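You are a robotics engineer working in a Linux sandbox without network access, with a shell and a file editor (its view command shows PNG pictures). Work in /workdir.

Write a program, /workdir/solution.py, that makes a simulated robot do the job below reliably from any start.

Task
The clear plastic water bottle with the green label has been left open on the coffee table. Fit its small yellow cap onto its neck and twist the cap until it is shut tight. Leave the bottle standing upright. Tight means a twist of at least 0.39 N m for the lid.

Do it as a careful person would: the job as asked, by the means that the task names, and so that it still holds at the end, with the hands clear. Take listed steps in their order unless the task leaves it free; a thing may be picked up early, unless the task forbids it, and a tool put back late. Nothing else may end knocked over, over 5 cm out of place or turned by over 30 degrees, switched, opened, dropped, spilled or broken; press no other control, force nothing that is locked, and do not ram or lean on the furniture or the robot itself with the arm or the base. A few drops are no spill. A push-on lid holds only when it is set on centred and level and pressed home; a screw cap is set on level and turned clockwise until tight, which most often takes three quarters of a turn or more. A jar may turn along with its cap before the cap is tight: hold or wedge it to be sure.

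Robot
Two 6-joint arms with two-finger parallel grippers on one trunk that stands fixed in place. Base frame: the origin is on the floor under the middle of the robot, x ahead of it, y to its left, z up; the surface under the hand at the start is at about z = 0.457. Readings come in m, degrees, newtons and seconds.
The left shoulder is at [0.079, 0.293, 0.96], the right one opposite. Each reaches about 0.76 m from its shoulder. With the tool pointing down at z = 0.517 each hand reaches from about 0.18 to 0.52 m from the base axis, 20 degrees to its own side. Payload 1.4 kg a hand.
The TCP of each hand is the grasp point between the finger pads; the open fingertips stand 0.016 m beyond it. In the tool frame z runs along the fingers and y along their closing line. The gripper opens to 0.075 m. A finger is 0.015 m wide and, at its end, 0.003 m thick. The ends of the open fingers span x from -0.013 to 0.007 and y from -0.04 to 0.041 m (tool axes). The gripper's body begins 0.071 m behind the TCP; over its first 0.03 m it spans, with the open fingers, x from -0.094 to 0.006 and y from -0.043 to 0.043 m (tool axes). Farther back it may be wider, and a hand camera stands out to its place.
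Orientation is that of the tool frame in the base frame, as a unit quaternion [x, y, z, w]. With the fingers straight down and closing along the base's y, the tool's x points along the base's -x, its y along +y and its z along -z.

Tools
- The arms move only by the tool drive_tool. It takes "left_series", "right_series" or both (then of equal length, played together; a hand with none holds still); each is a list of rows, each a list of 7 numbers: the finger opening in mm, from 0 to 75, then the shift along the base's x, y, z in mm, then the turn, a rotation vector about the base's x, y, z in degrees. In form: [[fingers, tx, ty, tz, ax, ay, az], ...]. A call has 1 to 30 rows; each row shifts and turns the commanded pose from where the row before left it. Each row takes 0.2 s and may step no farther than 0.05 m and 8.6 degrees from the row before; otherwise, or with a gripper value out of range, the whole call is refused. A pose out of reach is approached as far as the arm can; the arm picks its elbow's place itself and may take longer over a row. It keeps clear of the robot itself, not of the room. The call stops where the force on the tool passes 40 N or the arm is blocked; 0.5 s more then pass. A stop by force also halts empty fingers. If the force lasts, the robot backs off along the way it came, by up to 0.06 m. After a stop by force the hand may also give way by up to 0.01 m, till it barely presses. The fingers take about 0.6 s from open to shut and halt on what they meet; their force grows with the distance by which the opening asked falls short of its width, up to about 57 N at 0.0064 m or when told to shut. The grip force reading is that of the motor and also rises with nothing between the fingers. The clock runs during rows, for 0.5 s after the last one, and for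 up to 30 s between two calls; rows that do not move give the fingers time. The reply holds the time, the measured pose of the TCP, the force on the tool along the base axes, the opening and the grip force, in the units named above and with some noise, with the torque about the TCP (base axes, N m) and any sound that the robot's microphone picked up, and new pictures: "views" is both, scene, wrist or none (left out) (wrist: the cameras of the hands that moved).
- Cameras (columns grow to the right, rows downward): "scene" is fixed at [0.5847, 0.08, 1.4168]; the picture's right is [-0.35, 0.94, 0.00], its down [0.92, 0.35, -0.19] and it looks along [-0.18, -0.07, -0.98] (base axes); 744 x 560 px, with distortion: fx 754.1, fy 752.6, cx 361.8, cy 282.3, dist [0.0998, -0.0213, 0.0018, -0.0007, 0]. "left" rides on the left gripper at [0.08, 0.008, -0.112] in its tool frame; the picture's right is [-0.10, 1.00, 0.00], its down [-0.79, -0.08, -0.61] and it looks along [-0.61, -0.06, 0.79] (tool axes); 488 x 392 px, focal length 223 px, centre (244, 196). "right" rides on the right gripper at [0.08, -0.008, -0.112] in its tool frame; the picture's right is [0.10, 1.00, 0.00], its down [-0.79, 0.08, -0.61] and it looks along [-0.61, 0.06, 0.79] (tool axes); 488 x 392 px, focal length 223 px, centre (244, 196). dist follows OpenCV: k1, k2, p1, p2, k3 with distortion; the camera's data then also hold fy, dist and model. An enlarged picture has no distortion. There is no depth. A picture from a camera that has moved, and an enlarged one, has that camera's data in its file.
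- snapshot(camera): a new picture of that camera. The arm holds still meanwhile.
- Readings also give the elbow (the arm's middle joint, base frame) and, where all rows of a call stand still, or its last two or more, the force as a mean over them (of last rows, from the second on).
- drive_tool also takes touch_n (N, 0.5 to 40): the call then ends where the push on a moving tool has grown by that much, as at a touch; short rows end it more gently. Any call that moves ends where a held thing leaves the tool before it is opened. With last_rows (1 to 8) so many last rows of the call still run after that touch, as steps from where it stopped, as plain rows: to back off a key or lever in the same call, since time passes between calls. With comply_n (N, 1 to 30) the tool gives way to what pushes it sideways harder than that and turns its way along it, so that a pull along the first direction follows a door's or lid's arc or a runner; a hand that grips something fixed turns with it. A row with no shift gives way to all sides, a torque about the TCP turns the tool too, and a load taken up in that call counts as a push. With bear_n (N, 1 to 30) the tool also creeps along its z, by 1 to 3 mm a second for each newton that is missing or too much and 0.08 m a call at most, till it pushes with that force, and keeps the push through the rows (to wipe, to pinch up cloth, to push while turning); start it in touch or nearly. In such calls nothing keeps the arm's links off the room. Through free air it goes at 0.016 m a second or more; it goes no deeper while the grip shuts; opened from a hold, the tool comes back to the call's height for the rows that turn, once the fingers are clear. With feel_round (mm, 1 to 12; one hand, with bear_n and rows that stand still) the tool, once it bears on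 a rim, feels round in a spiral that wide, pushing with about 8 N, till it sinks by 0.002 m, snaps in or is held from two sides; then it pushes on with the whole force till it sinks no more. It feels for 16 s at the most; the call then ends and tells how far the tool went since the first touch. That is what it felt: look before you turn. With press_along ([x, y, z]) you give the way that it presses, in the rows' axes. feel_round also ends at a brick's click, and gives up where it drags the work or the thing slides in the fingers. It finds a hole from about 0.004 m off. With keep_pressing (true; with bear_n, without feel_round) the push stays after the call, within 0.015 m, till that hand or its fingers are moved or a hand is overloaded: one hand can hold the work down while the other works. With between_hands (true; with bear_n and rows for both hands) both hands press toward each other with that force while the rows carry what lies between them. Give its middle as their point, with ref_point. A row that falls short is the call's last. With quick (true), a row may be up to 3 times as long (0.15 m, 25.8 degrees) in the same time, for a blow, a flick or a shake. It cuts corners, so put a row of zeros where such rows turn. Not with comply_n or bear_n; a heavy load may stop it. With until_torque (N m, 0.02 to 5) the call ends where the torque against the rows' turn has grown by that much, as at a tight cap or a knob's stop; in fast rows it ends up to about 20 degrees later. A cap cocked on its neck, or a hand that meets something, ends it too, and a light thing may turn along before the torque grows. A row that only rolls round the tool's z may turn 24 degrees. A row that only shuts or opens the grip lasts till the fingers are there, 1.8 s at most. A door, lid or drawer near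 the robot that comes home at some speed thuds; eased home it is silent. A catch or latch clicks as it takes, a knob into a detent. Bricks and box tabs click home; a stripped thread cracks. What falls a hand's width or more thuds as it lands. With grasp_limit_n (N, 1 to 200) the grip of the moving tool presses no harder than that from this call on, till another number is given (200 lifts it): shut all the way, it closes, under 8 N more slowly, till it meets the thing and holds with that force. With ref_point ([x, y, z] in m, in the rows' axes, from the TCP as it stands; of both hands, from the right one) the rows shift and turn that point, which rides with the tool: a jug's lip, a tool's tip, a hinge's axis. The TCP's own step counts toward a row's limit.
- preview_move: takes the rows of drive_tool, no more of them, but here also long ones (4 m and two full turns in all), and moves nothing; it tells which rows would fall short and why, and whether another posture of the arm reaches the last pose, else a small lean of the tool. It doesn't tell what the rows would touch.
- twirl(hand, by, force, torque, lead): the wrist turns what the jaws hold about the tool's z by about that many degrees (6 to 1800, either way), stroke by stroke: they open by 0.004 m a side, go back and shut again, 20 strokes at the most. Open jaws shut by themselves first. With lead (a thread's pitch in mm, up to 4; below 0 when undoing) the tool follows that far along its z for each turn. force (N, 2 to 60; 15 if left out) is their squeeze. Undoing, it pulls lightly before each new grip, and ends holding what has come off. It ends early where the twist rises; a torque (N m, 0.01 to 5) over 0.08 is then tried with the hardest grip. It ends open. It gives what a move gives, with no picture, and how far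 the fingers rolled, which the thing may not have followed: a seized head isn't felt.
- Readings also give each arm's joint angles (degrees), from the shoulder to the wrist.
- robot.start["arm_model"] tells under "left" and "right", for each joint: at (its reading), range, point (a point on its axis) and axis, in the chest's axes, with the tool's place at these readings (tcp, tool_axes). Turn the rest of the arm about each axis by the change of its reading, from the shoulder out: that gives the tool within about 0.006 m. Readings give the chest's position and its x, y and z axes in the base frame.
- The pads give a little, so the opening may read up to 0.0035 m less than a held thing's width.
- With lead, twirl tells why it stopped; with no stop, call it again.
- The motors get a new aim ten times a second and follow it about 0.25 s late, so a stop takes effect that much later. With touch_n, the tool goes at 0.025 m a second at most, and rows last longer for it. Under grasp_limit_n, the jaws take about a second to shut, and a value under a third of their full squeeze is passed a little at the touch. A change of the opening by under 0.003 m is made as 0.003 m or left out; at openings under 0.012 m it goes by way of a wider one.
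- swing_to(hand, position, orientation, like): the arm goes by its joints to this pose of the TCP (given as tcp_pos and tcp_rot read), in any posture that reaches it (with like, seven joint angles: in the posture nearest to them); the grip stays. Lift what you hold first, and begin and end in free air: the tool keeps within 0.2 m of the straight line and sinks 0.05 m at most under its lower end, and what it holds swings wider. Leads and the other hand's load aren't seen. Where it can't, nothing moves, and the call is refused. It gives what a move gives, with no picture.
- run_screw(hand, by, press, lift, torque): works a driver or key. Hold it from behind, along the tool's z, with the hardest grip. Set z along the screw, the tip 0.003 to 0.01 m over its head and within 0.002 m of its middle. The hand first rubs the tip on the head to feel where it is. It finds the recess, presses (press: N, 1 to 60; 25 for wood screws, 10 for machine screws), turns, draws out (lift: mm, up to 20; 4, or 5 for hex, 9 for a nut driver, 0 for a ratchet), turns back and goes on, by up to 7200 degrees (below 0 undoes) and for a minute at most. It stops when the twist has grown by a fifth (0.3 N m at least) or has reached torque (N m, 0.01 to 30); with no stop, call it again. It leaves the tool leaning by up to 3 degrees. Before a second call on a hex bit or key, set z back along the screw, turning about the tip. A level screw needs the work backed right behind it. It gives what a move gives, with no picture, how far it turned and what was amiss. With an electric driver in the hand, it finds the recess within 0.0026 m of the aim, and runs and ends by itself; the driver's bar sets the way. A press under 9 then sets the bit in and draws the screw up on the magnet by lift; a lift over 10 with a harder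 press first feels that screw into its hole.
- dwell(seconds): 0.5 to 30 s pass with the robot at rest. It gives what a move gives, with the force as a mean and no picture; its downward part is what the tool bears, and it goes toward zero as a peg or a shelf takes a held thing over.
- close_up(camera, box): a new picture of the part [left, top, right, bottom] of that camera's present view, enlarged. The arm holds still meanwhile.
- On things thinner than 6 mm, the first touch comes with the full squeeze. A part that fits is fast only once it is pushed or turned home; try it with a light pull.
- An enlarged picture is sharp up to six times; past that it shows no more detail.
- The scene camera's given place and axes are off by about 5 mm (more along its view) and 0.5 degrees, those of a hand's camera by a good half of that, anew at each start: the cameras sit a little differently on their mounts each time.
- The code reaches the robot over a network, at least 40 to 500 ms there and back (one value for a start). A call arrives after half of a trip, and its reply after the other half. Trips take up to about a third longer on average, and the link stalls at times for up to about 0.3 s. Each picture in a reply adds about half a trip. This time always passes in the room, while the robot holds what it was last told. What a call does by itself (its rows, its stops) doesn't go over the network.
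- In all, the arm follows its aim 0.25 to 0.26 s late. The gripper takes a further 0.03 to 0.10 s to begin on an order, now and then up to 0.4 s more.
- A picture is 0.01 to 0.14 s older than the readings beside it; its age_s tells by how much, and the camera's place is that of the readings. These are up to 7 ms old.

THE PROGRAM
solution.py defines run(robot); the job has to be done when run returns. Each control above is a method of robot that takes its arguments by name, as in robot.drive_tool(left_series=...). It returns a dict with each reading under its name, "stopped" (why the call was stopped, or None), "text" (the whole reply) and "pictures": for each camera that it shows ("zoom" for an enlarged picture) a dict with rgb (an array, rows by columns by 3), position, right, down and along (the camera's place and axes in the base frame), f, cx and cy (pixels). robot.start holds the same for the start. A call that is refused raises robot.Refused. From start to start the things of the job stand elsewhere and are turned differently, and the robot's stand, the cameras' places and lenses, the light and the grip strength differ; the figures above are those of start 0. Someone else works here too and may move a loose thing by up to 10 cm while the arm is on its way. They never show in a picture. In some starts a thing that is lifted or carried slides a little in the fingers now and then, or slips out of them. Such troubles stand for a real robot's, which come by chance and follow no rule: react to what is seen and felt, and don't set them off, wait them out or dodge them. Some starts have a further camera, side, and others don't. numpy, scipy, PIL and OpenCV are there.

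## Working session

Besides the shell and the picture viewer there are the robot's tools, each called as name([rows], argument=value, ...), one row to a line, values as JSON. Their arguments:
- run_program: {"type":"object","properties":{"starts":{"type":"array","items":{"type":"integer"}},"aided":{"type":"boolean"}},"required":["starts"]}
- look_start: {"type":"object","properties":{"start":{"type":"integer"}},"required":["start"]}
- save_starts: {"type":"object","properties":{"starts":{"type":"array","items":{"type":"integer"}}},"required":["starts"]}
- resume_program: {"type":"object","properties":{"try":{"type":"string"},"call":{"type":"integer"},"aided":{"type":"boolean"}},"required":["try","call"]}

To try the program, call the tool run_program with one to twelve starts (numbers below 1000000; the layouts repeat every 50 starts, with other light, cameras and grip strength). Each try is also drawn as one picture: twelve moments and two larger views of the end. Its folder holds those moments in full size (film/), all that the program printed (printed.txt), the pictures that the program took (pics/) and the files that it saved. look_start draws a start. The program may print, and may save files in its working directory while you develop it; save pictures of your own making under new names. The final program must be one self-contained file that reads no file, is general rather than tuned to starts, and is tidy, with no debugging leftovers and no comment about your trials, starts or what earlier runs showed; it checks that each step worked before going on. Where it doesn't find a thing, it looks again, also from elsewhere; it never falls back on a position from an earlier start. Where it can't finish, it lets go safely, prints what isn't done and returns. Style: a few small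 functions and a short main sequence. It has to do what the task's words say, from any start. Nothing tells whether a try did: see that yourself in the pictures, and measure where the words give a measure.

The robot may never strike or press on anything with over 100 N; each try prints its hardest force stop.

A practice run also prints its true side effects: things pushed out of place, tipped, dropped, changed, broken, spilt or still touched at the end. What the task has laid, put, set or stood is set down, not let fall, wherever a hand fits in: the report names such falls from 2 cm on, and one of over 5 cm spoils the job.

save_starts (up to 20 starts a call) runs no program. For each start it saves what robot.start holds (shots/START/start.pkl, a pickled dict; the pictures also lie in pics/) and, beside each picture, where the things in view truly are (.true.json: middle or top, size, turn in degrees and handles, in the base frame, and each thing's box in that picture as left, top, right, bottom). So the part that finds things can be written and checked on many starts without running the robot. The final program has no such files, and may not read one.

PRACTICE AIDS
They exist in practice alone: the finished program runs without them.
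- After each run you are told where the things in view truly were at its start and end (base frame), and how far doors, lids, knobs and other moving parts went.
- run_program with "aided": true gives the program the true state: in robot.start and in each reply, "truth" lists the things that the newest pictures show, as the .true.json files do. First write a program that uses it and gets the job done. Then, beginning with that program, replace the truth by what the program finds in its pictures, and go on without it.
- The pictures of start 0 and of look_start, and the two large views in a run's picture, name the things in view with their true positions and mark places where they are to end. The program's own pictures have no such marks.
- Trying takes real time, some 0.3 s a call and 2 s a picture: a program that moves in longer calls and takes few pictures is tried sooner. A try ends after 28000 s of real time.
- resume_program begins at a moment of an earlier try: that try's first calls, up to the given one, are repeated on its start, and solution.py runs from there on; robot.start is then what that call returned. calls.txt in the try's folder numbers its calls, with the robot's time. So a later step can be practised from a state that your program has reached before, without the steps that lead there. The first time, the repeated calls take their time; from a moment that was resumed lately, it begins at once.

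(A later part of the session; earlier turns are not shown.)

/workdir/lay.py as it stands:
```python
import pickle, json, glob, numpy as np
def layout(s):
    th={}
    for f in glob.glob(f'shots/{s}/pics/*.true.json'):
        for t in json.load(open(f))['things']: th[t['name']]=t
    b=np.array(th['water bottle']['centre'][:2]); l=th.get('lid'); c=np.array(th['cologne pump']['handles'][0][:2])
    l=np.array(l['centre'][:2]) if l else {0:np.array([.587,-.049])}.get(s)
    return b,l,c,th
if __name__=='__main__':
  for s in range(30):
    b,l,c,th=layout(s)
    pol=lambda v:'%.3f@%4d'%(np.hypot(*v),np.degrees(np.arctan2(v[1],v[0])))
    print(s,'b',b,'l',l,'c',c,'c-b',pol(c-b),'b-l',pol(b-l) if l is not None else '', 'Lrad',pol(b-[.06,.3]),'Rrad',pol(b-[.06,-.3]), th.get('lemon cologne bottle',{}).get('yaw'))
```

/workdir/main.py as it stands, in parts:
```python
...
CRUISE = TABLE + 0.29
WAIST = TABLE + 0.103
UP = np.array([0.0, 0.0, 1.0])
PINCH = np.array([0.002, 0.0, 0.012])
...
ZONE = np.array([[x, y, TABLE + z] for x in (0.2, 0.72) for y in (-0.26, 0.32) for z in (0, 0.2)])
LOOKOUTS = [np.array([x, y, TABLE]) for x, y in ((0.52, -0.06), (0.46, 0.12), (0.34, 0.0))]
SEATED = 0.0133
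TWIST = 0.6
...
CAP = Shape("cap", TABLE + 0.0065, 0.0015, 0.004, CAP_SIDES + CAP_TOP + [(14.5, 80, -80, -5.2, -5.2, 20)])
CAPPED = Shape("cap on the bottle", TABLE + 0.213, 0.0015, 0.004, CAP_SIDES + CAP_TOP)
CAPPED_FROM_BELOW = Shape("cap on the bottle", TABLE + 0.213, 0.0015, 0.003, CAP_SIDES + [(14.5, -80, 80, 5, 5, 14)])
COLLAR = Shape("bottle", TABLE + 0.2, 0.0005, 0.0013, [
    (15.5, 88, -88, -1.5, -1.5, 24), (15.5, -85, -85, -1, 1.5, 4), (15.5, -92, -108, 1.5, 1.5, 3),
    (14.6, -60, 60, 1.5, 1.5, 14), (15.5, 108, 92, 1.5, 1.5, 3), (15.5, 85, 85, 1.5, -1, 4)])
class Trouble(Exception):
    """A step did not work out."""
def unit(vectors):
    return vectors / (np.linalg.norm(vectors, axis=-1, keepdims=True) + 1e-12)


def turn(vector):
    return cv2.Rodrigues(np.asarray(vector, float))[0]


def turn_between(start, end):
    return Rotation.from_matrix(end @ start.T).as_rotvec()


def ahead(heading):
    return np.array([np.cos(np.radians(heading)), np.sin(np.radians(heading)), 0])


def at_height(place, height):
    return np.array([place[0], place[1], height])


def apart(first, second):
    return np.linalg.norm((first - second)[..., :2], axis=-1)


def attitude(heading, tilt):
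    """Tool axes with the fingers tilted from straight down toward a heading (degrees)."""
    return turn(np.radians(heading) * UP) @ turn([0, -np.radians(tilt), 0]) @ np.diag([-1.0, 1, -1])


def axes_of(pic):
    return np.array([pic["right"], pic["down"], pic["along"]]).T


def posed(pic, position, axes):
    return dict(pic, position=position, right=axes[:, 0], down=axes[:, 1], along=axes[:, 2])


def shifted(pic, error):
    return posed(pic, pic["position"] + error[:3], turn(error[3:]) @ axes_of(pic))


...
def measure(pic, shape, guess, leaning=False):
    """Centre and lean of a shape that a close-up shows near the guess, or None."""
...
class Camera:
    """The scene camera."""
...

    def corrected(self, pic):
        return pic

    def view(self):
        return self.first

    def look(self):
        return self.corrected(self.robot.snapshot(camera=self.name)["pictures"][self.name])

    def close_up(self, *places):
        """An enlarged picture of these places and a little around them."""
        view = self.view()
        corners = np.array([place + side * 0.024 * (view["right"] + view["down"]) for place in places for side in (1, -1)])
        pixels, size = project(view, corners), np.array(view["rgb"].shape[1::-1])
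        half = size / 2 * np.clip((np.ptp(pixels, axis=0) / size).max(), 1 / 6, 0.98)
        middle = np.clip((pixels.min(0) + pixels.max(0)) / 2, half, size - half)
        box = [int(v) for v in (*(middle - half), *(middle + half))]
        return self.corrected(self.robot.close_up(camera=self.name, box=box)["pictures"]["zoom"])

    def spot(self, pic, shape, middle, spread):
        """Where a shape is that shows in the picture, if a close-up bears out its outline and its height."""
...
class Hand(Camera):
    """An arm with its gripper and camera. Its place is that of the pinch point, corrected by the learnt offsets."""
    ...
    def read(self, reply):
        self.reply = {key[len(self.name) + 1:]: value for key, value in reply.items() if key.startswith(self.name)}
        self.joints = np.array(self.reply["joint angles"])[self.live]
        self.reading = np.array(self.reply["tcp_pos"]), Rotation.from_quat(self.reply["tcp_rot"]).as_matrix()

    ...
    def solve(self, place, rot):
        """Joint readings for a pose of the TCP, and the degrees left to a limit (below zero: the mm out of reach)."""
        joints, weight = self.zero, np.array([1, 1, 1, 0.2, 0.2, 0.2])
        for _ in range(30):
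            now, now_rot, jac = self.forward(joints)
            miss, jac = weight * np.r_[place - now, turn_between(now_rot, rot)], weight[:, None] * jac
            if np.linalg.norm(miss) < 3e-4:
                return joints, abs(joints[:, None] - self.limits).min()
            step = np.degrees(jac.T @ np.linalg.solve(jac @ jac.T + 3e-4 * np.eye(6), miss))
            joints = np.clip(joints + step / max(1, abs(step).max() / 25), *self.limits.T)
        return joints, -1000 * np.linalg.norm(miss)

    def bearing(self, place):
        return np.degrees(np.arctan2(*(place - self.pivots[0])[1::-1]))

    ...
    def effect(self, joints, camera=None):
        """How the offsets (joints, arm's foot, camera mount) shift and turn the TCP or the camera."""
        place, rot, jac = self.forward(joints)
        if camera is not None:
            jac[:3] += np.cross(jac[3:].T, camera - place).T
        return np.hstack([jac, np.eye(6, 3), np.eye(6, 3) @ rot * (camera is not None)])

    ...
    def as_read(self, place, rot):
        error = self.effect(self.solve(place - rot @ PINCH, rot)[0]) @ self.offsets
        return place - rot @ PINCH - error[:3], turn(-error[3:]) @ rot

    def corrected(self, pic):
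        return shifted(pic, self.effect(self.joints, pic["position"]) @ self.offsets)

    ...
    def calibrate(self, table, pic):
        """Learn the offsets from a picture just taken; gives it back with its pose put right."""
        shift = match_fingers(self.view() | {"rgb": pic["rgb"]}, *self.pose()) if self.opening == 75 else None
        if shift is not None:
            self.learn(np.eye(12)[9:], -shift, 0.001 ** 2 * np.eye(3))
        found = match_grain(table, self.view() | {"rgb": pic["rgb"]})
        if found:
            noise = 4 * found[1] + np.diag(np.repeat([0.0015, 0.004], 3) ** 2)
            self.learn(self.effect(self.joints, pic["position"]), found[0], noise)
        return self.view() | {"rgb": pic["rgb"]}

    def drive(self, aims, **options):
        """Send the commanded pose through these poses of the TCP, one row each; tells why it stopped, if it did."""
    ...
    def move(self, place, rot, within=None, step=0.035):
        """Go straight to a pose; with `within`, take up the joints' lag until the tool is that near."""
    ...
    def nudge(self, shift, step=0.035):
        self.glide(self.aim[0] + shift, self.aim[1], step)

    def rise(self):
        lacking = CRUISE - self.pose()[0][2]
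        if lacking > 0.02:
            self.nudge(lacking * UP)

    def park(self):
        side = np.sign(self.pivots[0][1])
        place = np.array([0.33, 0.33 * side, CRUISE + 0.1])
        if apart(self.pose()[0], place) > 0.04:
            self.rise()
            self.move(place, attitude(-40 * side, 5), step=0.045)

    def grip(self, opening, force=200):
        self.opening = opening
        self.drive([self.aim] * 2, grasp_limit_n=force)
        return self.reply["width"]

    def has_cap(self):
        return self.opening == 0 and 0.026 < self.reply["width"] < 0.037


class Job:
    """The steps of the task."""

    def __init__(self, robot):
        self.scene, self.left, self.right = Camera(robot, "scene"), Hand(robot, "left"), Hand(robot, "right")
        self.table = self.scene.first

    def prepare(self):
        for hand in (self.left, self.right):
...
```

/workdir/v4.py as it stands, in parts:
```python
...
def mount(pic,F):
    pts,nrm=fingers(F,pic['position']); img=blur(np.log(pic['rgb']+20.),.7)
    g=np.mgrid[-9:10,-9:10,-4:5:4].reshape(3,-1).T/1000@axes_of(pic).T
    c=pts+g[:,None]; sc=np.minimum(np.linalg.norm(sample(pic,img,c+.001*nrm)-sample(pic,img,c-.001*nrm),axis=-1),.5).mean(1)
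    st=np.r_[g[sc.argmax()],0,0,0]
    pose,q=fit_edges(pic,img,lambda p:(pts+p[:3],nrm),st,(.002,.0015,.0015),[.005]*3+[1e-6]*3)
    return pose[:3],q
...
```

```bash
cd /workdir; python3 --version; python3 - <<'EOF'
import pickle
log=pickle.load(open('runs/006_start22/log.pkl','rb'))
for i in (14,15,16,17,29,30):
    n,kw,o=log[i]; print(i,n,[k for k in o.keys()][:30],o.get('right_tcp_pos'),o.get('time')); 
    for k,p in (o.get('pictures') or {}).items(): print('   ',k,p['position'],p['f'],p['cx'],p['cy'],p.get('age_s'))
EOF
```

```text
Python 3.13.15
14 drive_tool ['stopped', 'text', 'time', 'left_tcp_pos', 'left_tcp_rot', 'left_ft_force', 'left_moment', 'left_width', 'left_grip_force', 'left_joint angles', 'left_elbow', 'right_tcp_pos', 'right_tcp_rot', 'right_ft_force', 'right_moment', 'right_width', 'right_grip_force', 'right_joint angles', 'right_elbow', "right joints allow a turn about the tool's z of", 'chest position', 'chest axes', 'truth', 'pictures'] [0.5034, -0.0505, 0.5168] 18.9
15 snapshot ['stopped', 'text', 'taken', 'truth', 'pictures'] None None
    right [ 0.3901 -0.1246  0.5398] 223.0 244.0 196.0 0.033
16 close_up ['stopped', 'text', '5.42 times; it has an f, cx and cy of its own', 'truth', 'pictures'] None None
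    zoom [ 0.3905 -0.1256  0.54  ] 1209.3 260.3 320.7 0.033
17 drive_tool ['stopped', 'text', 'time', 'left_tcp_pos', 'left_tcp_rot', 'left_ft_force', 'left_moment', 'left_width', 'left_grip_force', 'left_joint angles', 'left_elbow', 'right_tcp_pos', 'right_tcp_rot', 'right_ft_force', 'right_moment', 'right_width', 'right_grip_force', 'right_joint angles', 'right_elbow', "right joints allow a turn about the tool's z of", 'chest position', 'chest axes', 'truth', 'pictures'] [0.5158, -0.044, 0.741] 21.6
29 snapshot ['stopped', 'text', 'taken', 'truth', 'pictures'] None None
    right [ 0.2893 -0.0072  0.725 ] 223.0 244.0 196.0 0.048
30 close_up ['stopped', 'text', '4.04 times; it has an f, cx and cy of its own', 'truth', 'pictures'] None None
    zoom [ 0.2893 -0.0072  0.7249] 901.3 240.0 392.0 0.049
```

```bash
cd /workdir; python3 - <<'EOF'
s=open('main.py').read()
s=s[:s.index('class Job:')]
s=s.replace('''    def corrected(self, pic):
        return pic

    def view(self):
        return self.first

    def look(self):
        return self.corrected(self.robot.snapshot(camera=self.name)["pictures"][self.name])
''','''    def taken(self, pic):
        return pic

    def view(self):
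        return self.first

    def look(self):
        return self.taken(self.robot.snapshot(camera=self.name)["pictures"][self.name])
''')
s=s.replace('return self.corrected(self.robot.close_up(','return self.taken(self.robot.close_up(')
s=s.replace('''    def corrected(self, pic):
        return shifted(pic, self.effect(self.joints, pic["position"]) @ self.offsets)

    def view(self):
        place, rot = self.reading
        return self.corrected(posed(self.first, place + rot @ self.mount[0], rot @ self.mount[1]))
''','''    def taken(self, pic):
        rot = Rotation.from_matrix(axes_of(pic) @ self.mount[1].T).as_matrix()
        self.reading = pic["position"] - rot @ self.mount[0], rot
        return self.view(pic)

    def view(self, pic=None):
        """A picture's data with the camera where it truly is now."""
        place, rot = self.reading
        pic = posed(pic or self.first, place + rot @ self.mount[0], rot @ self.mount[1])
        return shifted(pic, self.effect(self.joints, pic["position"]) @ self.offsets)
''')
s=s.replace('self.view() | {"rgb": pic["rgb"]}','self.view(pic)')
s+='''def room_for(hand, cap, heading, neck):
    """The gap between the bottle and a hand that comes down on the cap."""
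    wrist = cap - 0.15 * ahead(heading)
    parts = [(cap - back * ahead(heading), width) for back, width in ((0, 0.035), (0.04, 0.05), (0.08, 0.06), (0.15, 0.06))]
    parts.append((wrist - 0.08 * ahead(hand.bearing(wrist)), 0.05))
    return min(apart(middle, neck) - width for middle, width in parts) - 0.032


def plan_pick(hands, cap, neck):
    """The hand, heading and tilt that reach the cap best and keep clear of the bottle."""
    options = []
    for rank, hand in enumerate(hands):
        for swerve in range(-75, 76, 15):
            heading = hand.bearing(cap) + swerve
            room = 1000 * min(room_for(hand, cap, heading, neck), 0.025)
            for tilt in (45, 48) if room > -5 else ():
                ease = hand.ease(cap, attitude(heading, tilt))
                if ease > -17:
                    options.append((room + 1.5 * ease - abs(swerve) / 30 - tilt / 3 - 15 * rank, hand, heading, tilt))
    if not options:
        raise Trouble("no hand reaches the cap")
    return max(options, key=lambda option: option[0])[1:]


def plan_side(hand, neck):
    """The heading from which a hand best reaches both the bottle's neck and its waist."""
    def ease(heading):
        steep, level, waist = attitude(heading, 45), attitude(heading, 75), at_height(neck, WAIST)
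        poses = (neck, steep), (waist + 0.012 * ahead(heading), level), (waist - 0.115 * ahead(heading), level)
        return min(hand.ease(*pose) for pose in poses)
    return max((hand.bearing(neck) - np.sign(hand.pivots[0][1]) * swerve for swerve in (45, 30, 60, 15, 75, 0)), key=ease)


def plan_twist(hand, cap):
    """The most upright tilt at which the hand reaches the cap, and how far it can then swing to either side."""
    for tilt, sweep in (10, 80), (20, 70), (30, 60), (30, 50), (35, 45), (40, 40), (45, 30):
        if all(hand.ease(cap, attitude(hand.bearing(cap) + side * sweep, tilt)) > -5 for side in (1, -1)):
            return tilt, sweep
    raise Trouble("the left hand does not reach the top of the bottle")


def sight(hand, *things):
    """Centres and leans of (shape, guess) pairs, from one close-up."""
    pic = hand.close_up(*(guess for _, guess in things))
    poses = [measure(pic, shape, guess, leaning=shape is CAP) for shape, guess in things]
    for pose, (shape, _) in zip(poses, things):
        if pose is None:
            raise Trouble(f"the {shape.name} is out of sight")
    return poses


def take_cap(hand, shape, cap, rot, force):
    """Bring the open fingers down round the cap by sight and shut them."""
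    hand.opening = 55
    hand.move(cap + 0.024 * UP, rot, within=0.002)
    cap = sight(hand, (shape, cap))[0][:3]
    hand.move(cap + 0.001 * UP, rot, within=0.001, step=0.012)
    hand.grip(0, force)
    if not hand.has_cap():
        raise Trouble("the cap is not between the fingers")
    return cap


def hover_cap(hand, neck, rot, bias):
    """Hold the cap level and centred just over the bottle's mouth; gives the collar's place and the cap's height."""
    hand.move(neck + 0.032 * UP, rot, within=0.002)
    for tries_left in range(6, -1, -1):
        cap, collar = sight(hand, (CAP, hand.pose()[0]), (COLLAR, neck))
        neck, askew = collar[:3], np.linalg.norm(cap[3:]) > 0.04
        miss = neck + bias + 0.024 * UP - cap[:3]
        if not tries_left or (np.linalg.norm(miss[:2]) < 0.0008 and abs(miss[2]) < 0.003 and not askew):
            return neck, cap[2] - neck[2]
        rot = turn(-cap[3:]) @ rot if askew else rot
        hand.move(hand.pose()[0] + miss, rot, within=0.0007)


def lower_cap(hand, neck, height):
    """Let the cap down until it is over the neck or meets something; tells whether it went on."""
    start, sent = hand.pose()[0], 0
    while (gone := start - hand.pose()[0])[2] < height - SEATED - 0.0007 and sent < gone[2] + 0.005:
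        down = np.clip(height - SEATED - gone[2], 0.0015, 0.003)
        hand.nudge(at_height(0.5 * gone, -down))
        sent += down
    cap, collar = sight(hand, (CAP, hand.pose()[0]), (COLLAR, neck))
    return cap[2] - collar[2] < SEATED + 0.003


def swing(hand, pivot, rot, angles, **options):
    """Turn the hand clockwise about the upright through the pivot; tells why it stopped, if it did."""
    return hand.drive([hand.as_read(pivot, turn(-np.radians(angle) * UP) @ rot) for angle in angles], **options)


def twist_of(hand):
    """The torque about the upright that the wrist's roll joint bears."""
    fingers = hand.pose()[1][:, 2]
    return np.dot(hand.reply["moment"], fingers) / fingers[2]


def wring(hand, room, idle):
    """Turn on in small steps, by `room` degrees at most; tells whether the cap came tight."""
    pivot, rot = hand.pose()
    for angle in np.arange(3.5, room, 3.5):
        if swing(hand, pivot, rot, [angle]) or not hand.has_cap():
            return False
        if twist_of(hand) - idle > TWIST:
            return True
    return False


class Job:
    """The steps of the task."""

    def __init__(self, robot):
        self.scene, self.left, self.right = Camera(robot, "scene"), Hand(robot, "left"), Hand(robot, "right")
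        self.table, self.carrier, self.idle = self.scene.first, None, 0.1

    def prepare(self):
        for hand in self.left, self.right:
            hand.calibrate(self.table, hand.first)
            hand.park()
        self.table = self.scene.close_up(*ZONE)
        self.left.calibrate(self.table, self.left.look())

    def travel(self, hand, place, rot):
        """Take a hand to a place high above the things on the table, with the other hand out of its way."""
        (self.left if hand is self.right else self.right).park()
        hand.rise()
        hand.move(place, rot)

    def find(self, *shapes):
        """The first of these shapes that a hand sees, and its place. The scene camera tells where to look first."""
        pic = self.scene.close_up(*ZONE)
        guesses = [self.scene.spot(pic, shape, ZONE.mean(0), 0.32) for shape in shapes]
        for target in [guess for guess in guesses if guess is not None][:1] + LOOKOUTS:
            for hand in self.right, self.left:
                heading, reach = hand.bearing(target), np.clip(apart(target, hand.pivots[0]) - 0.1, 0.27, 0.48)
                self.travel(hand, at_height(hand.pivots[0], CRUISE + 0.04) + reach * ahead(heading), attitude(heading, 10))
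                pic = hand.calibrate(self.table, hand.look())
                for shape in shapes:
                    place = hand.spot(pic, shape, ZONE.mean(0), 0.32)
                    if place is not None:
                        return shape, place
        raise Trouble(f"the {shapes[-1].name} is not to be seen")

    def confirm(self, hand, shape, place):
        """Look at a thing from near by: its exact place, provided that it is still there."""
        seen = hand.spot(hand.calibrate(self.table, hand.look()), shape, place, 0.05)
        if seen is None or apart(seen, place) > 0.025:
            raise Trouble(f"the {shape.name} is no longer where it was")
        return seen

    def pick_cap(self, neck):
        cap = self.find(CAP)[1]
        hand, heading, tilt = plan_pick((self.right, self.left), cap, neck)
        rot, back = attitude(heading, tilt), cap - 0.02 * ahead(heading)
        self.travel(hand, at_height(back, CRUISE), rot)
        hand.opening = 55
        hand.move(back + 0.07 * UP, rot)
        self.origin = take_cap(hand, CAP, self.confirm(hand, CAP, cap), rot, 20), rot
        self.carrier = hand
        hand.nudge(0.03 * UP, step=0.015)

    def set_cap_on(self, neck):
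        hand, heading = self.carrier, plan_side(self.carrier, neck)
        rot = attitude(heading, 45)
        self.travel(hand, at_height(neck, CRUISE), rot)
        neck = self.confirm(hand, COLLAR, neck)
        for dither in 0, 0.0015, -0.0015, 0.003, -0.003:
            neck, height = hover_cap(hand, neck, rot, dither * ahead(heading))
            if lower_cap(hand, neck, height):
                hand.grip(55)
                self.carrier = None
                hand.nudge(-0.05 * rot[:, 2], step=0.02)
                return at_height(neck, neck[2] + SEATED)
        raise Trouble("the cap does not go over the neck")

    def check_seat(self, cap):
        """See that the cap sits squarely on the neck; if it does not, take it off again."""
        hand, rot = self.right, attitude(plan_side(self.right, cap), 45)
        if apart(hand.pose()[0], cap) > 0.06:
            self.travel(hand, at_height(cap - 0.05 * rot[:, 2], CRUISE), rot)
            hand.move(cap - 0.05 * rot[:, 2], rot)
            cap = self.confirm(hand, CAPPED, cap)
        cap, collar = sight(hand, (CAP, cap), (COLLAR, cap - SEATED * UP))
        if cap[2] - collar[2] > SEATED + 0.002 or np.linalg.norm(cap[3:]) > 0.09:
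            take_cap(hand, CAP, cap[:3], rot, 20)
            self.carrier = hand
            raise Trouble("the cap sat askew")
        return cap[:3]

    def hold_bottle(self, cap):
        hand, heading = self.right, plan_side(self.right, cap)
        back, level = cap - 0.1 * ahead(heading), attitude(heading, 75)
        hand.opening = 75
        hand.move(back + 0.03 * UP, attitude(heading, 45))
        hand.move(at_height(back, WAIST), level, within=0.003)
        waist = at_height(self.confirm(hand, CAPPED_FROM_BELOW, cap), WAIST)
        hand.move(waist - 0.045 * ahead(heading), level, within=0.0015)
        hand.move(waist + 0.012 * ahead(heading), level, within=0.0015, step=0.012)
        if not 0.052 < hand.grip(0, 28) < 0.068:
            raise Trouble("the bottle is not between the fingers")

    def tighten(self, cap):
        hand = self.left
        tilt, sweep = plan_twist(hand, cap)
        rot = attitude(hand.bearing(cap) + sweep, tilt)
        hand.move(cap + 0.08 * UP, rot)
        cap = self.confirm(hand, CAPPED, cap)
        for _ in range(500 // sweep):
            cap = take_cap(hand, CAPPED, cap, rot, 42)
            if not swing(hand, hand.pose()[0], rot, np.linspace(0, 2 * sweep, sweep // 4 + 2), until_torque=0.2):
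                self.idle = np.clip(twist_of(hand), 0.05, 0.2)
            elif wring(hand, 2 * sweep + 10 - np.degrees(np.linalg.norm(turn_between(rot, hand.pose()[1]))), self.idle):
                return
            hand.grip(55)
            hand.nudge(0.03 * UP)
        raise Trouble("the cap does not come tight")

    def close_bottle(self):
        shape, top = self.find(CAPPED, COLLAR)
        if shape is COLLAR:
            if not self.carrier:
                self.pick_cap(top)
            top = self.set_cap_on(top)
        top = self.check_seat(top)
        self.hold_bottle(top)
        self.tighten(top)

    def withdraw(self):
        """Let go of all but a cap that is being carried, and move both hands clear."""
        if self.carrier and not self.carrier.has_cap():
            self.carrier = None
        for hand in self.left, self.right:
            place, rot = hand.pose()
            if hand is not self.carrier and hand.opening == 0:
                hand.grip(75 if rot[2, 2] > -0.4 else 55)
            if rot[2, 2] > -0.4:
                hand.move(place - 0.1 * unit(at_height(rot[:, 2], 0)), rot, step=0.015)
            hand.rise()
            hand.opening = 0 if hand is self.carrier else 75
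            hand.park()

    def put_cap_back(self):
        hand, (cap, rot) = self.carrier, self.origin
        self.travel(hand, at_height(cap, CRUISE), rot)
        hand.move(cap + 0.02 * UP, rot, within=0.002)
        hand.move(cap + 0.001 * UP, rot, within=0.0015)
        self.carrier = None
        self.withdraw()


def run(robot):
    job = Job(robot)

    def works(step):
        try:
            step()
            return True
        except (Trouble, robot.Refused) as trouble:
            print(f"{step.__name__}: {trouble}")
            return False

    works(job.prepare)
    for _ in range(6):
        done = works(job.close_bottle)
        if not works(job.withdraw):
            works(job.withdraw)
        if done:
            return
    if job.carrier:
        works(job.put_cap_back)
    print("Not done: the cap is not tight on the bottle.")
'''
open('main.py','w').write(s)
EOF
cat > t3.py <<'EOF'
import pickle,time,sys
exec(open('main.py').read())
from lay import layout
np.set_printoptions(suppress=True,precision=1,linewidth=200)
class Rb: pass
rb=Rb(); rb.start=pickle.load(open('shots/0/start.pkl','rb')); L,R=Hand(rb,'left'),Hand(rb,'right')
for s in range(30):
    b,l,c,th=layout(s); t=time.time()
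    if l is None: l=c+[.127,-.34]
    cap=np.r_[l,CAP.height]; neck=np.r_[b,COLLAR.height]
    h,hd,tl=plan_pick((R,L),cap,neck); hs=plan_side(R,neck); tw=plan_twist(L,neck+.013*UP)
    w=at_height(neck,WAIST)
    sv=[]
    for hand in (R,L):
        for tg in (cap,neck):
            heading, reach = hand.bearing(tg), np.clip(apart(tg, hand.pivots[0]) - 0.1, 0.27, 0.48)
            sv.append(hand.ease(at_height(hand.pivots[0], CRUISE + 0.04) + reach * ahead(heading), attitude(heading, 10)))
    print(s,h.name,'%.0f'%(hd-h.bearing(cap)),tl,'room %.0f ease %.0f'%(room_for(h,cap,hd,neck)*1000,h.ease(cap,attitude(hd,tl))),'cruise %.0f'%h.ease(at_height(cap,CRUISE)-.03*ahead(hd),attitude(hd,tl)),'| side %.0f'%(hs-R.bearing(neck)),np.array([R.ease(at_height(neck,CRUISE),attitude(hs,45)),R.ease(neck,attitude(hs,45)),R.ease(neck-.1*ahead(hs)+.04*UP,attitude(hs,45)),R.ease(w-.115*ahead(hs),attitude(hs,75)),R.ease(w+.012*ahead(hs),attitude(hs,75)),R.ease(at_height(w,CRUISE)-.115*ahead(hs),attitude(hs,75))]),'| twist',tw,'%.0f'%L.ease(neck+.09*UP,attitude(L.bearing(neck)+tw[1],tw[0])),np.array(sv),'%.1fs'%(time.time()-t))
EOF
python3 t3.py
```

```text
Traceback (most recent call last):
  File "/workdir/t3.py", line 11, in <module>
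    h,hd,tl=plan_pick((R,L),cap,neck); hs=plan_side(R,neck); tw=plan_twist(L,neck+.013*UP)
            ~~~~~~~~~^^^^^^^^^^^^^^^^
  File "<string>", line 425, in plan_pick
Trouble: no hand reaches the cap
```

```bash
cd /workdir; cat > t4.py <<'EOF'
import pickle,time,sys
exec(open('main.py').read())
np.set_printoptions(suppress=True,precision=1,linewidth=200)
class Rb: pass
rb=Rb(); rb.start=pickle.load(open('shots/0/start.pkl','rb')); L,R=Hand(rb,'left'),Hand(rb,'right')
for r in (.5,.55,.57,.58,.585,.59,.595,.6,.61,.62):
    p=at_height(R.pivots[0],.4635)+r*ahead(25); out=[]
    for tl in (45,48):
        rot=attitude(25,tl); j,m=R.solve(p-rot@PINCH,rot); out+=[j,round(m,1)]
    print(r,*out)
EOF
python3 t4.py
```

```text
0.5 [ 25.   99.7  77.  -41.7  90.    0. ] 18.3 [ 25.  100.8  78.3 -47.1  90.    0. ] 17.2
0.55 [ 25.  105.2  57.8 -28.   90.    0. ] 12.8 [ 25.  105.6  60.  -33.7  90.    0. ] 12.4
0.57 [ 25.  109.1  46.8 -20.9  90.    0. ] 8.9 [ 25.  109.1  49.9 -27.   90.    0. ] 8.9
0.58 [ 25.  111.9  39.7 -16.7  90.    0. ] 6.1 [ 25.  111.5  43.6 -23.1  90.    0. ] 6.5
0.585 [ 25.  113.7  35.4 -14.1  90.    0. ] 4.3 [ 25.  112.9  40.  -20.9  90.    0. ] 5.1
0.59 [ 25.  116.2  29.7 -10.9  90.    0. ] 1.8 [ 25.  114.7  35.8 -18.4  90.    0. ] 3.3
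0.595 [ 25.  118.   21.8  -6.6  90.    0. ] -23.2 [ 25.  117.   30.2 -15.2  90.    0. ] 1.0
0.6 [ 25.  118.   16.7  -3.9  90.    0. ] -54.1 [ 25.  118.   23.3 -11.4  90.    0. ] -28.1
0.61 [ 25.  118.    9.9  -1.1  90.    0. ] -44.7 [ 25.  118.   15.5  -7.3  90.    0. ] -73.8
0.62 [ 25.  118.   15.6  -2.4  90.    0. ] -147.9 [ 25.  118.    9.9  -3.4  90.    0. ] -151.5
```

```bash
cd /workdir; python3 - <<'EOF'
s=open('main.py').read()
s=s.replace('''            step = np.degrees(jac.T @ np.linalg.solve(jac @ jac.T + 3e-4 * np.eye(6), miss))
            joints = np.clip(joints + step / max(1, abs(step).max() / 25), *self.limits.T)
''','''            pull = jac.T @ miss
            jac = jac * np.where(pull > 0, joints < self.limits[:, 1], joints > self.limits[:, 0])
            step = jac.T @ np.linalg.solve(jac @ jac.T + 0.1 * np.linalg.norm(miss) * np.eye(6), miss)
            joints = np.clip(joints + np.degrees(step), *self.limits.T)
''')
open('main.py','w').write(s)
EOF
python3 t4.py; python3 t3.py
```

```text
0.5 [ 25.   99.7  77.  -41.7  90.    0. ] 18.3 [ 25.  100.8  78.2 -47.   90.    0. ] 17.2
0.55 [ 25.  105.2  57.7 -27.9  90.    0. ] 12.8 [ 25.  105.7  59.9 -33.6  90.    0. ] 12.3
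0.57 [ 25.  109.1  46.9 -21.   90.    0. ] 8.9 [ 25.  109.1  49.9 -27.   90.    0. ] 8.9
0.58 [ 25.  112.   39.6 -16.6  90.    0. ] 6.0 [ 25.  111.5  43.6 -23.1  90.    0. ] 6.5
0.585 [ 25.  113.7  35.3 -14.1  90.    0. ] 4.3 [ 25.  113.   39.8 -20.8  90.    0. ] 5.0
0.59 [ 25.  116.3  29.5 -10.8  90.    0. ] 1.7 [ 25.  114.7  35.6 -18.3  90.    0. ] 3.3
0.595 [ 25.  118.   25.4  -8.6  90.    0. ] -1.9 [ 25.  117.1  30.  -15.1  90.    0. ] 0.9
0.6 [ 25.  118.   25.   -8.5  90.    0. ] -5.5 [ 25.  118.   27.6 -13.8  90.    0. ] -2.6
0.61 [ 25.  118.   24.2  -8.4  90.    0. ] -12.9 [ 25.  118.   26.6 -13.3  90.    0. ] -9.9
0.62 [ 25.  118.   23.5  -8.4  90.    0. ] -20.4 [ 25.  118.   25.7 -12.8  90.    0. ] -17.4
0 right 0 48 room 119 ease -2 cruise 8 | side 0 [  8.   -5.7   8.    8.  -14.1   8. ] | twist (20, 70) 8 [8 8 8 8] 0.8s
1 right 0 48 room 71 ease 5 cruise 8 | side 30 [8 8 8 8 8 8] | twist (10, 80) 8 [8 8 8 8] 0.5s
2 right 0 45 room 107 ease 8 cruise 8 | side 30 [8.  8.  8.  8.  5.5 8. ] | twist (10, 80) 8 [8 8 8 8] 0.6s
3 right 0 48 room 32 ease -2 cruise 8 | side 0 [8.  8.  8.  4.9 4.8 8. ] | twist (35, 45) 8 [8 8 8 8] 0.7s
4 right 15 48 room 35 ease 5 cruise 8 | side 45 [8 8 8 8 8 8] | twist (10, 80) 8 [8 8 8 8] 0.4s
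5 right 0 45 room 63 ease 8 cruise 8 | side 15 [8.  8.  8.  8.  4.6 8. ] | twist (30, 60) -3 [8 8 8 8] 0.6s
6 right 0 45 room 46 ease 8 cruise 8 | side 45 [ 8.   8.   8.  -4.   1.2 -4. ] | twist (10, 80) 8 [8 8 8 8] 0.4s
7 right 0 45 room 98 ease 5 cruise 8 | side 30 [8. 8. 8. 8. 6. 8.] | twist (10, 80) 8 [8 8 8 8] 0.6s
8 right 0 45 room 66 ease 8 cruise 8 | side 45 [8.  8.  8.  8.  7.8 8. ] | twist (10, 80) 8 [8 8 8 8] 0.5s
9 right 0 45 room 29 ease 8 cruise 8 | side 45 [8 8 8 8 8 8] | twist (10, 80) 8 [8 8 8 8] 0.4s
10 right 0 45 room 29 ease 8 cruise 8 | side 45 [8 8 8 8 8 8] | twist (10, 80) 8 [8 8 8 8] 0.4s
11 right 15 45 room 29 ease 8 cruise 8 | side 45 [8 8 8 8 8 8] | twist (10, 80) 8 [8 8 8 8] 0.4s
12 right 0 45 room 241 ease 8 cruise 8 | side 30 [8 8 8 8 8 8] | twist (10, 80) 8 [8 8 8 8] 0.6s
13 right 0 45 room 205 ease 8 cruise 8 | side 45 [8 8 8 8 8 8] | twist (10, 80) 8 [8 8 8 8] 0.5s
14 right 0 45 room 125 ease 8 cruise 8 | side 0 [ 8.   8.   8.   8.  -3.4  8. ] | twist (10, 80) 8 [8 8 8 8] 0.5s
15 right 0 45 room 60 ease 8 cruise 8 | side 45 [8 8 8 8 8 8] | twist (10, 80) 8 [8 8 8 8] 0.4s
16 right 15 45 room 61 ease 8 cruise 8 | side 45 [8 8 8 8 8 8] | twist (10, 80) 8 [8 8 8 8] 0.4s
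17 right 0 45 room 69 ease 8 cruise 8 | side 45 [8 8 8 8 8 8] | twist (20, 70) 8 [8 8 8 8] 0.5s
18 right 0 45 room 52 ease 8 cruise 8 | side 45 [8 8 8 8 8 8] | twist (10, 80) 8 [8 8 8 8] 0.4s
19 right 15 45 room 27 ease 8 cruise 8 | side 45 [8 8 8 8 8 8] | twist (10, 80) 8 [8 8 8 8] 0.4s
20 right 0 45 room 64 ease 8 cruise 8 | side 45 [8.  8.  8.  8.  5.5 8. ] | twist (10, 80) 8 [8 8 8 8] 0.4s
21 right 0 45 room 81 ease 8 cruise 8 | side 45 [8 8 8 8 8 8] | twist (10, 80) 8 [8 8 8 8] 0.4s
22 right 0 45 room 111 ease 8 cruise 8 | side 45 [8 8 8 8 8 8] | twist (10, 80) 8 [8 8 8 8] 0.4s
23 right 0 48 room 154 ease 5 cruise 8 | side 45 [8 8 8 8 8 8] | twist (10, 80) 8 [8 8 8 8] 0.6s
24 right 0 45 room 95 ease 8 cruise 8 | side 45 [8 8 8 8 8 8] | twist (10, 80) 8 [8 8 8 8] 0.5s
25 right 0 45 room 91 ease 8 cruise 8 | side 45 [8 8 8 8 8 8] | twist (10, 80) 8 [8 8 8 8] 0.5s
26 right 15 45 room 39 ease 8 cruise 8 | side 45 [8 8 8 8 8 8] | twist (10, 80) 8 [8 8 8 8] 0.4s
27 right 0 48 room 172 ease 5 cruise 8 | side 0 [ 8.   8.   8.   8.  -6.6  8. ] | twist (10, 80) 8 [8 8 8 8] 0.7s
28 right 45 48 room 11 ease 4 cruise 8 | side 45 [8 8 8 8 8 8] | twist (30, 60) 8 [8 8 8 8] 0.4s
29 right 0 45 room 197 ease 8 cruise 8 | side 45 [8 8 8 8 8 8] | twist (10, 80) 8 [8 8 8 8] 0.6s
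```

```bash
cd /workdir; cat > t4.py <<'EOF'
import pickle,time,sys
exec(open('main.py').read())
np.set_printoptions(suppress=True,precision=1,linewidth=200)
class Rb: pass
rb=Rb(); rb.start=pickle.load(open('shots/0/start.pkl','rb')); L,R=Hand(rb,'left'),Hand(rb,'right')
for z in (.56,.57,.58):
  for tl in (60,65,70,75,80):
    out=[]
    for sw in (0,15,30,45,60):
        ok=[r for r in np.arange(.15,.75,.004) if R.solve(at_height(R.pivots[0],z)+r*ahead(25),attitude(25+sw,tl))[1]>0]
        out.append('%.3f-%.3f'%(ok[0],ok[-1]))
    print(z,tl,*out)
EOF
python3 t4.py
```

```text
0.56 60 0.410-0.662 0.394-0.654 0.150-0.638 0.150-0.614 0.170-0.574
0.56 65 0.446-0.662 0.430-0.658 0.150-0.642 0.154-0.618 0.194-0.574
0.56 70 0.478-0.662 0.462-0.658 0.150-0.642 0.170-0.614 0.218-0.574
0.56 75 0.506-0.658 0.494-0.650 0.162-0.634 0.186-0.610 0.242-0.574
0.56 80 0.534-0.646 0.522-0.638 0.174-0.622 0.206-0.594 0.270-0.566
0.57 60 0.410-0.666 0.394-0.662 0.150-0.646 0.150-0.618 0.170-0.578
0.57 65 0.446-0.670 0.430-0.666 0.150-0.650 0.154-0.622 0.194-0.582
0.57 70 0.478-0.670 0.466-0.666 0.150-0.646 0.170-0.622 0.218-0.582
0.57 75 0.506-0.666 0.494-0.658 0.162-0.642 0.186-0.618 0.242-0.578
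0.57 80 0.534-0.654 0.526-0.650 0.174-0.630 0.206-0.606 0.270-0.574
0.58 60 0.410-0.670 0.394-0.666 0.150-0.650 0.150-0.622 0.170-0.582
0.58 65 0.446-0.674 0.430-0.670 0.150-0.654 0.154-0.626 0.194-0.586
0.58 70 0.478-0.678 0.466-0.670 0.150-0.654 0.170-0.626 0.218-0.586
0.58 75 0.510-0.674 0.498-0.666 0.162-0.650 0.186-0.622 0.242-0.586
0.58 80 0.538-0.666 0.526-0.658 0.174-0.642 0.202-0.614 0.270-0.582
```

```bash
cd /workdir; sed -i 's/^WAIST = TABLE + 0.103/WAIST = TABLE + 0.117/; s/attitude(heading, 75)/attitude(heading, 72)/g' main.py; cat > dev.py <<'EOF'


import pickle, os, time as _t
np.set_printoptions(suppress=True,linewidth=200,precision=1)
class Log:
    def __init__(s, robot):
        s.old=[]; s.r=robot; s.start=robot.start
        if 'arm_model' not in robot.start or robot.start.get('time',1)>0:
            a,n=open('/workdir/replay.txt').read().split(); s.old=pickle.load(open('/workdir/runs/'+a+'/log.pkl','rb'))[:int(n)+1]; s.start=s.old[0][2]
        s.Refused=robot.Refused; s.n=0; s.items=[('start',{},s.start)]; s.things={}; s.f=open('notes.txt','w'); s.see(s.start); s.out=s.start; s.t=0
    def see(s,o):
        for t in o.get('truth') or []: s.things[t['name']]=t
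    def __getattr__(s,name):
        def call(**kw):
            s.n+=1
            if s.n<len(s.old): out=s.old[s.n][2]; assert s.old[s.n][0]==name,(s.n,name)
            else:
                try: out=getattr(s.r,name)(**kw)
                except s.Refused as e: s.note('   REFUSED',e); s.n-=1; raise
            s.items.append((name,kw,out)); s.see(out); s.out=out; s.t=out.get('time',s.t)
            if out.get('stopped'): s.note('   STOP',out['stopped'])
            snd=[l for l in out['text'].split('\n') if not l.startswith(('time','left_','right_','chest','head pan','left joints','right joints','stopped')) and 'times;' not in l and l.strip() not in ('','taken')]
            if snd: s.note('   TEXT',snd)
            return out
        return call
    def note(s,*a): print(s.n,'t%.0f'%s.t,*a,file=s.f); s.f.flush()
    def save(s): pickle.dump(s.items,open('log.pkl','wb'))
    def tr(s):
        t=s.things.get('lid'); b=s.things.get('water bottle')
        f=lambda t:'%s y%s t%s'%(np.round(np.array(t['centre'])*1000).astype(int),t['yaw'],t['tilt']) if t else '-'
        return '| lid %s bot %s'%(f(t),f(b)) if s.things else ''
def mm(v): return np.asarray(v)*1000
def patch(r):
    g=globals()
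    def wrap(owner,name,after=None,before=None):
        f=owner[name] if isinstance(owner,dict) else getattr(owner,name)
        def w(*a,**k):
            if before: r.note(*before(*a,**k))
            out=f(*a,**k)
            if after:
                m=after(out,*a,**k)
                if m: r.note(*m)
            return out
        w.__name__=name
        if isinstance(owner,dict): owner[name]=w
        else: setattr(owner,name,w)
    last={}
    wrap(g,'fit_edges',lambda o,*a,**k:last.update(q=o[1],p=o[0]))
    wrap(g,'likeness',lambda o,*a,**k:last.update(l=o.max()))
    wrap(g,'measure',lambda o,pic,shape,guess,**k:('   measure',shape.name[:7],'ok' if o is not None else 'FAIL',mm(last['p'][:3]),'d',mm(last['p'][:3]-guess),'lean',np.degrees(last['p'][3:5]),'q%.2f l%.2f'%(last['q'],last['l']),r.tr()))
    wrap(g,'match_fingers',lambda o,*a:('   fingers',mm(o) if o is not None else None,'q%.2f'%last['q']))
    wrap(g,'match_grain',lambda o,*a:('   grain',)+((mm(o[0][:3]),np.degrees(o[0][3:]),'sd',mm(np.sqrt(np.diag(o[1]))[:3])) if o else (None,)))
    st=lambda h:(h.name,mm(h.pose()[0]),'lag',mm(h.reading[0]-h.aim[0]),'F',h.reply['ft_force'],'w',h.reply['width'],h.reply['grip_force'])
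    wrap(Hand,'move',lambda o,h,p,R,within=None,**k:('  move',*st(h),'miss',mm(p-h.pose()[0])) if within else None)
    wrap(Hand,'nudge',lambda o,h,s,*a,**k:('  nudge',mm(s),*st(h)))
    wrap(Hand,'grip',lambda o,h,*a:('  grip',a,*st(h)))
    wrap(g,'swing',lambda o,h,p,R,an,**k:('  swing %.0f'%an[-1],'got %.0f'%np.degrees(np.linalg.norm(turn_between(R,h.pose()[1]))),'twist %.2f'%twist_of(h),'R %.2f'%r.out['right_moment'][2],*st(h)))
    for n in ('plan_pick','plan_side','plan_twist'): wrap(g,n,lambda o,*a,n=n:(' ',n,o[1:] if n=='plan_pick' else o))
    for n in ('prepare','find','pick_cap','set_cap_on','check_seat','hold_bottle','tighten','withdraw','put_cap_back'):
        wrap(Job,n,before=lambda *a,n=n:(n.upper(),r.tr()))
    g['print']=lambda *a,**k:(_print(*a,**k),None if 'file' in k else r.note('PRINT',*a))[0]
_run=run; _print=print
def run(robot):
    r=Log(robot); patch(r)
    try:
        _run(r); r.snapshot(camera='scene'); r.note('END',r.tr())
    finally: r.save()
EOF
cat main.py dev.py > solution.py; python3 -c "import solution"
```

```text
(no output)
```

run_program(starts=[22], aided=true)

```text
start 22: the program ran to its end; ended at 279 s after 313 calls; force stops 0; side effects: none; picture: runs/011_start22/film.png
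truly, at the start (base frame, m): water bottle middle [0.369, 0.1, 0.563], turned -6.0 degrees; cologne pump middle [0.381, 0.298, 0.621], slid to -0.0 (shut 0.0, open 0.014); lid middle [0.516, -0.049, 0.463], turned -135.0 degrees; lemon cologne bottle middle [0.389, 0.29, 0.526], turned -135.0 degrees
truly, at the end (base frame, m): water bottle middle [0.369, 0.1, 0.563], turned -6.0 degrees; cologne pump middle [0.381, 0.298, 0.621], slid to -0.0 (shut 0.0, open 0.014); lemon cologne bottle middle [0.389, 0.29, 0.526], turned -135.0 degrees; turkish delight middle [0.498, 0.441, 0.478], turned -135.0 degrees; backgammon checker middle [0.153, 0.334, 0.469], turned -135.0 degrees; turkish delight middle [0.519, 0.42, 0.478], turned -119.0 degrees; die middle [0.202, 0.484, 0.471], turned -80.0 degrees; turkish delight middle [0.54, 0.399, 0.478], turned -103.0 degrees; backgammon checker middle [0.128, 0.309, 0.469], turned -135.0 degrees; turkish delight middle [0.52, 0.464, 0.478], turned -127.0 degrees
truly, parts that move: cologne pump slides from 0 (shut) to 14 (open) mm: -0 at the start, -0 to -0 on the way, -0 at the end; television remote channel three key slides from 0 (shut) to 3 (open) mm: -0 at the start, -0 to -0 on the way, -0 at the end; television remote channel four key slides from 0 (shut) to 3 (open) mm: -0 at the start, -0 to -0 on the way, -0 at the end; television remote channel one key slides from 0 (shut) to 3 (open) mm: -0 at the start, -0 to -0 on the way, -0 at the end; television remote channel two key slides from 0 (shut) to 3 (open) mm: -0 at the start, -0 to -0 on the way, -0 at the end; air conditioner remote power key slides from 0 (shut) to 3 (open) mm: -0 at the start, -0 to -0 on the way, -0 at the end; television remote softer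 key slides from 0 (shut) to 3 (open) mm: -0 at the start, -0 to -0 on the way, -0 at the end; television remote last channel key slides from 0 (shut) to 3 (open) mm: -0 at the start, -0 to -0 on the way, -0 at the end
close_bottle: the cap on the bottle is no longer where it was
close_bottle: the cap on the bottle is no longer where it was
close_bottle: the cap is out of sight
close_bottle: the cap is out of sight
close_bottle: the cap is out of sight
close_bottle: the cap is out of sight
Not done: the cap is not tight on the bottle.
```

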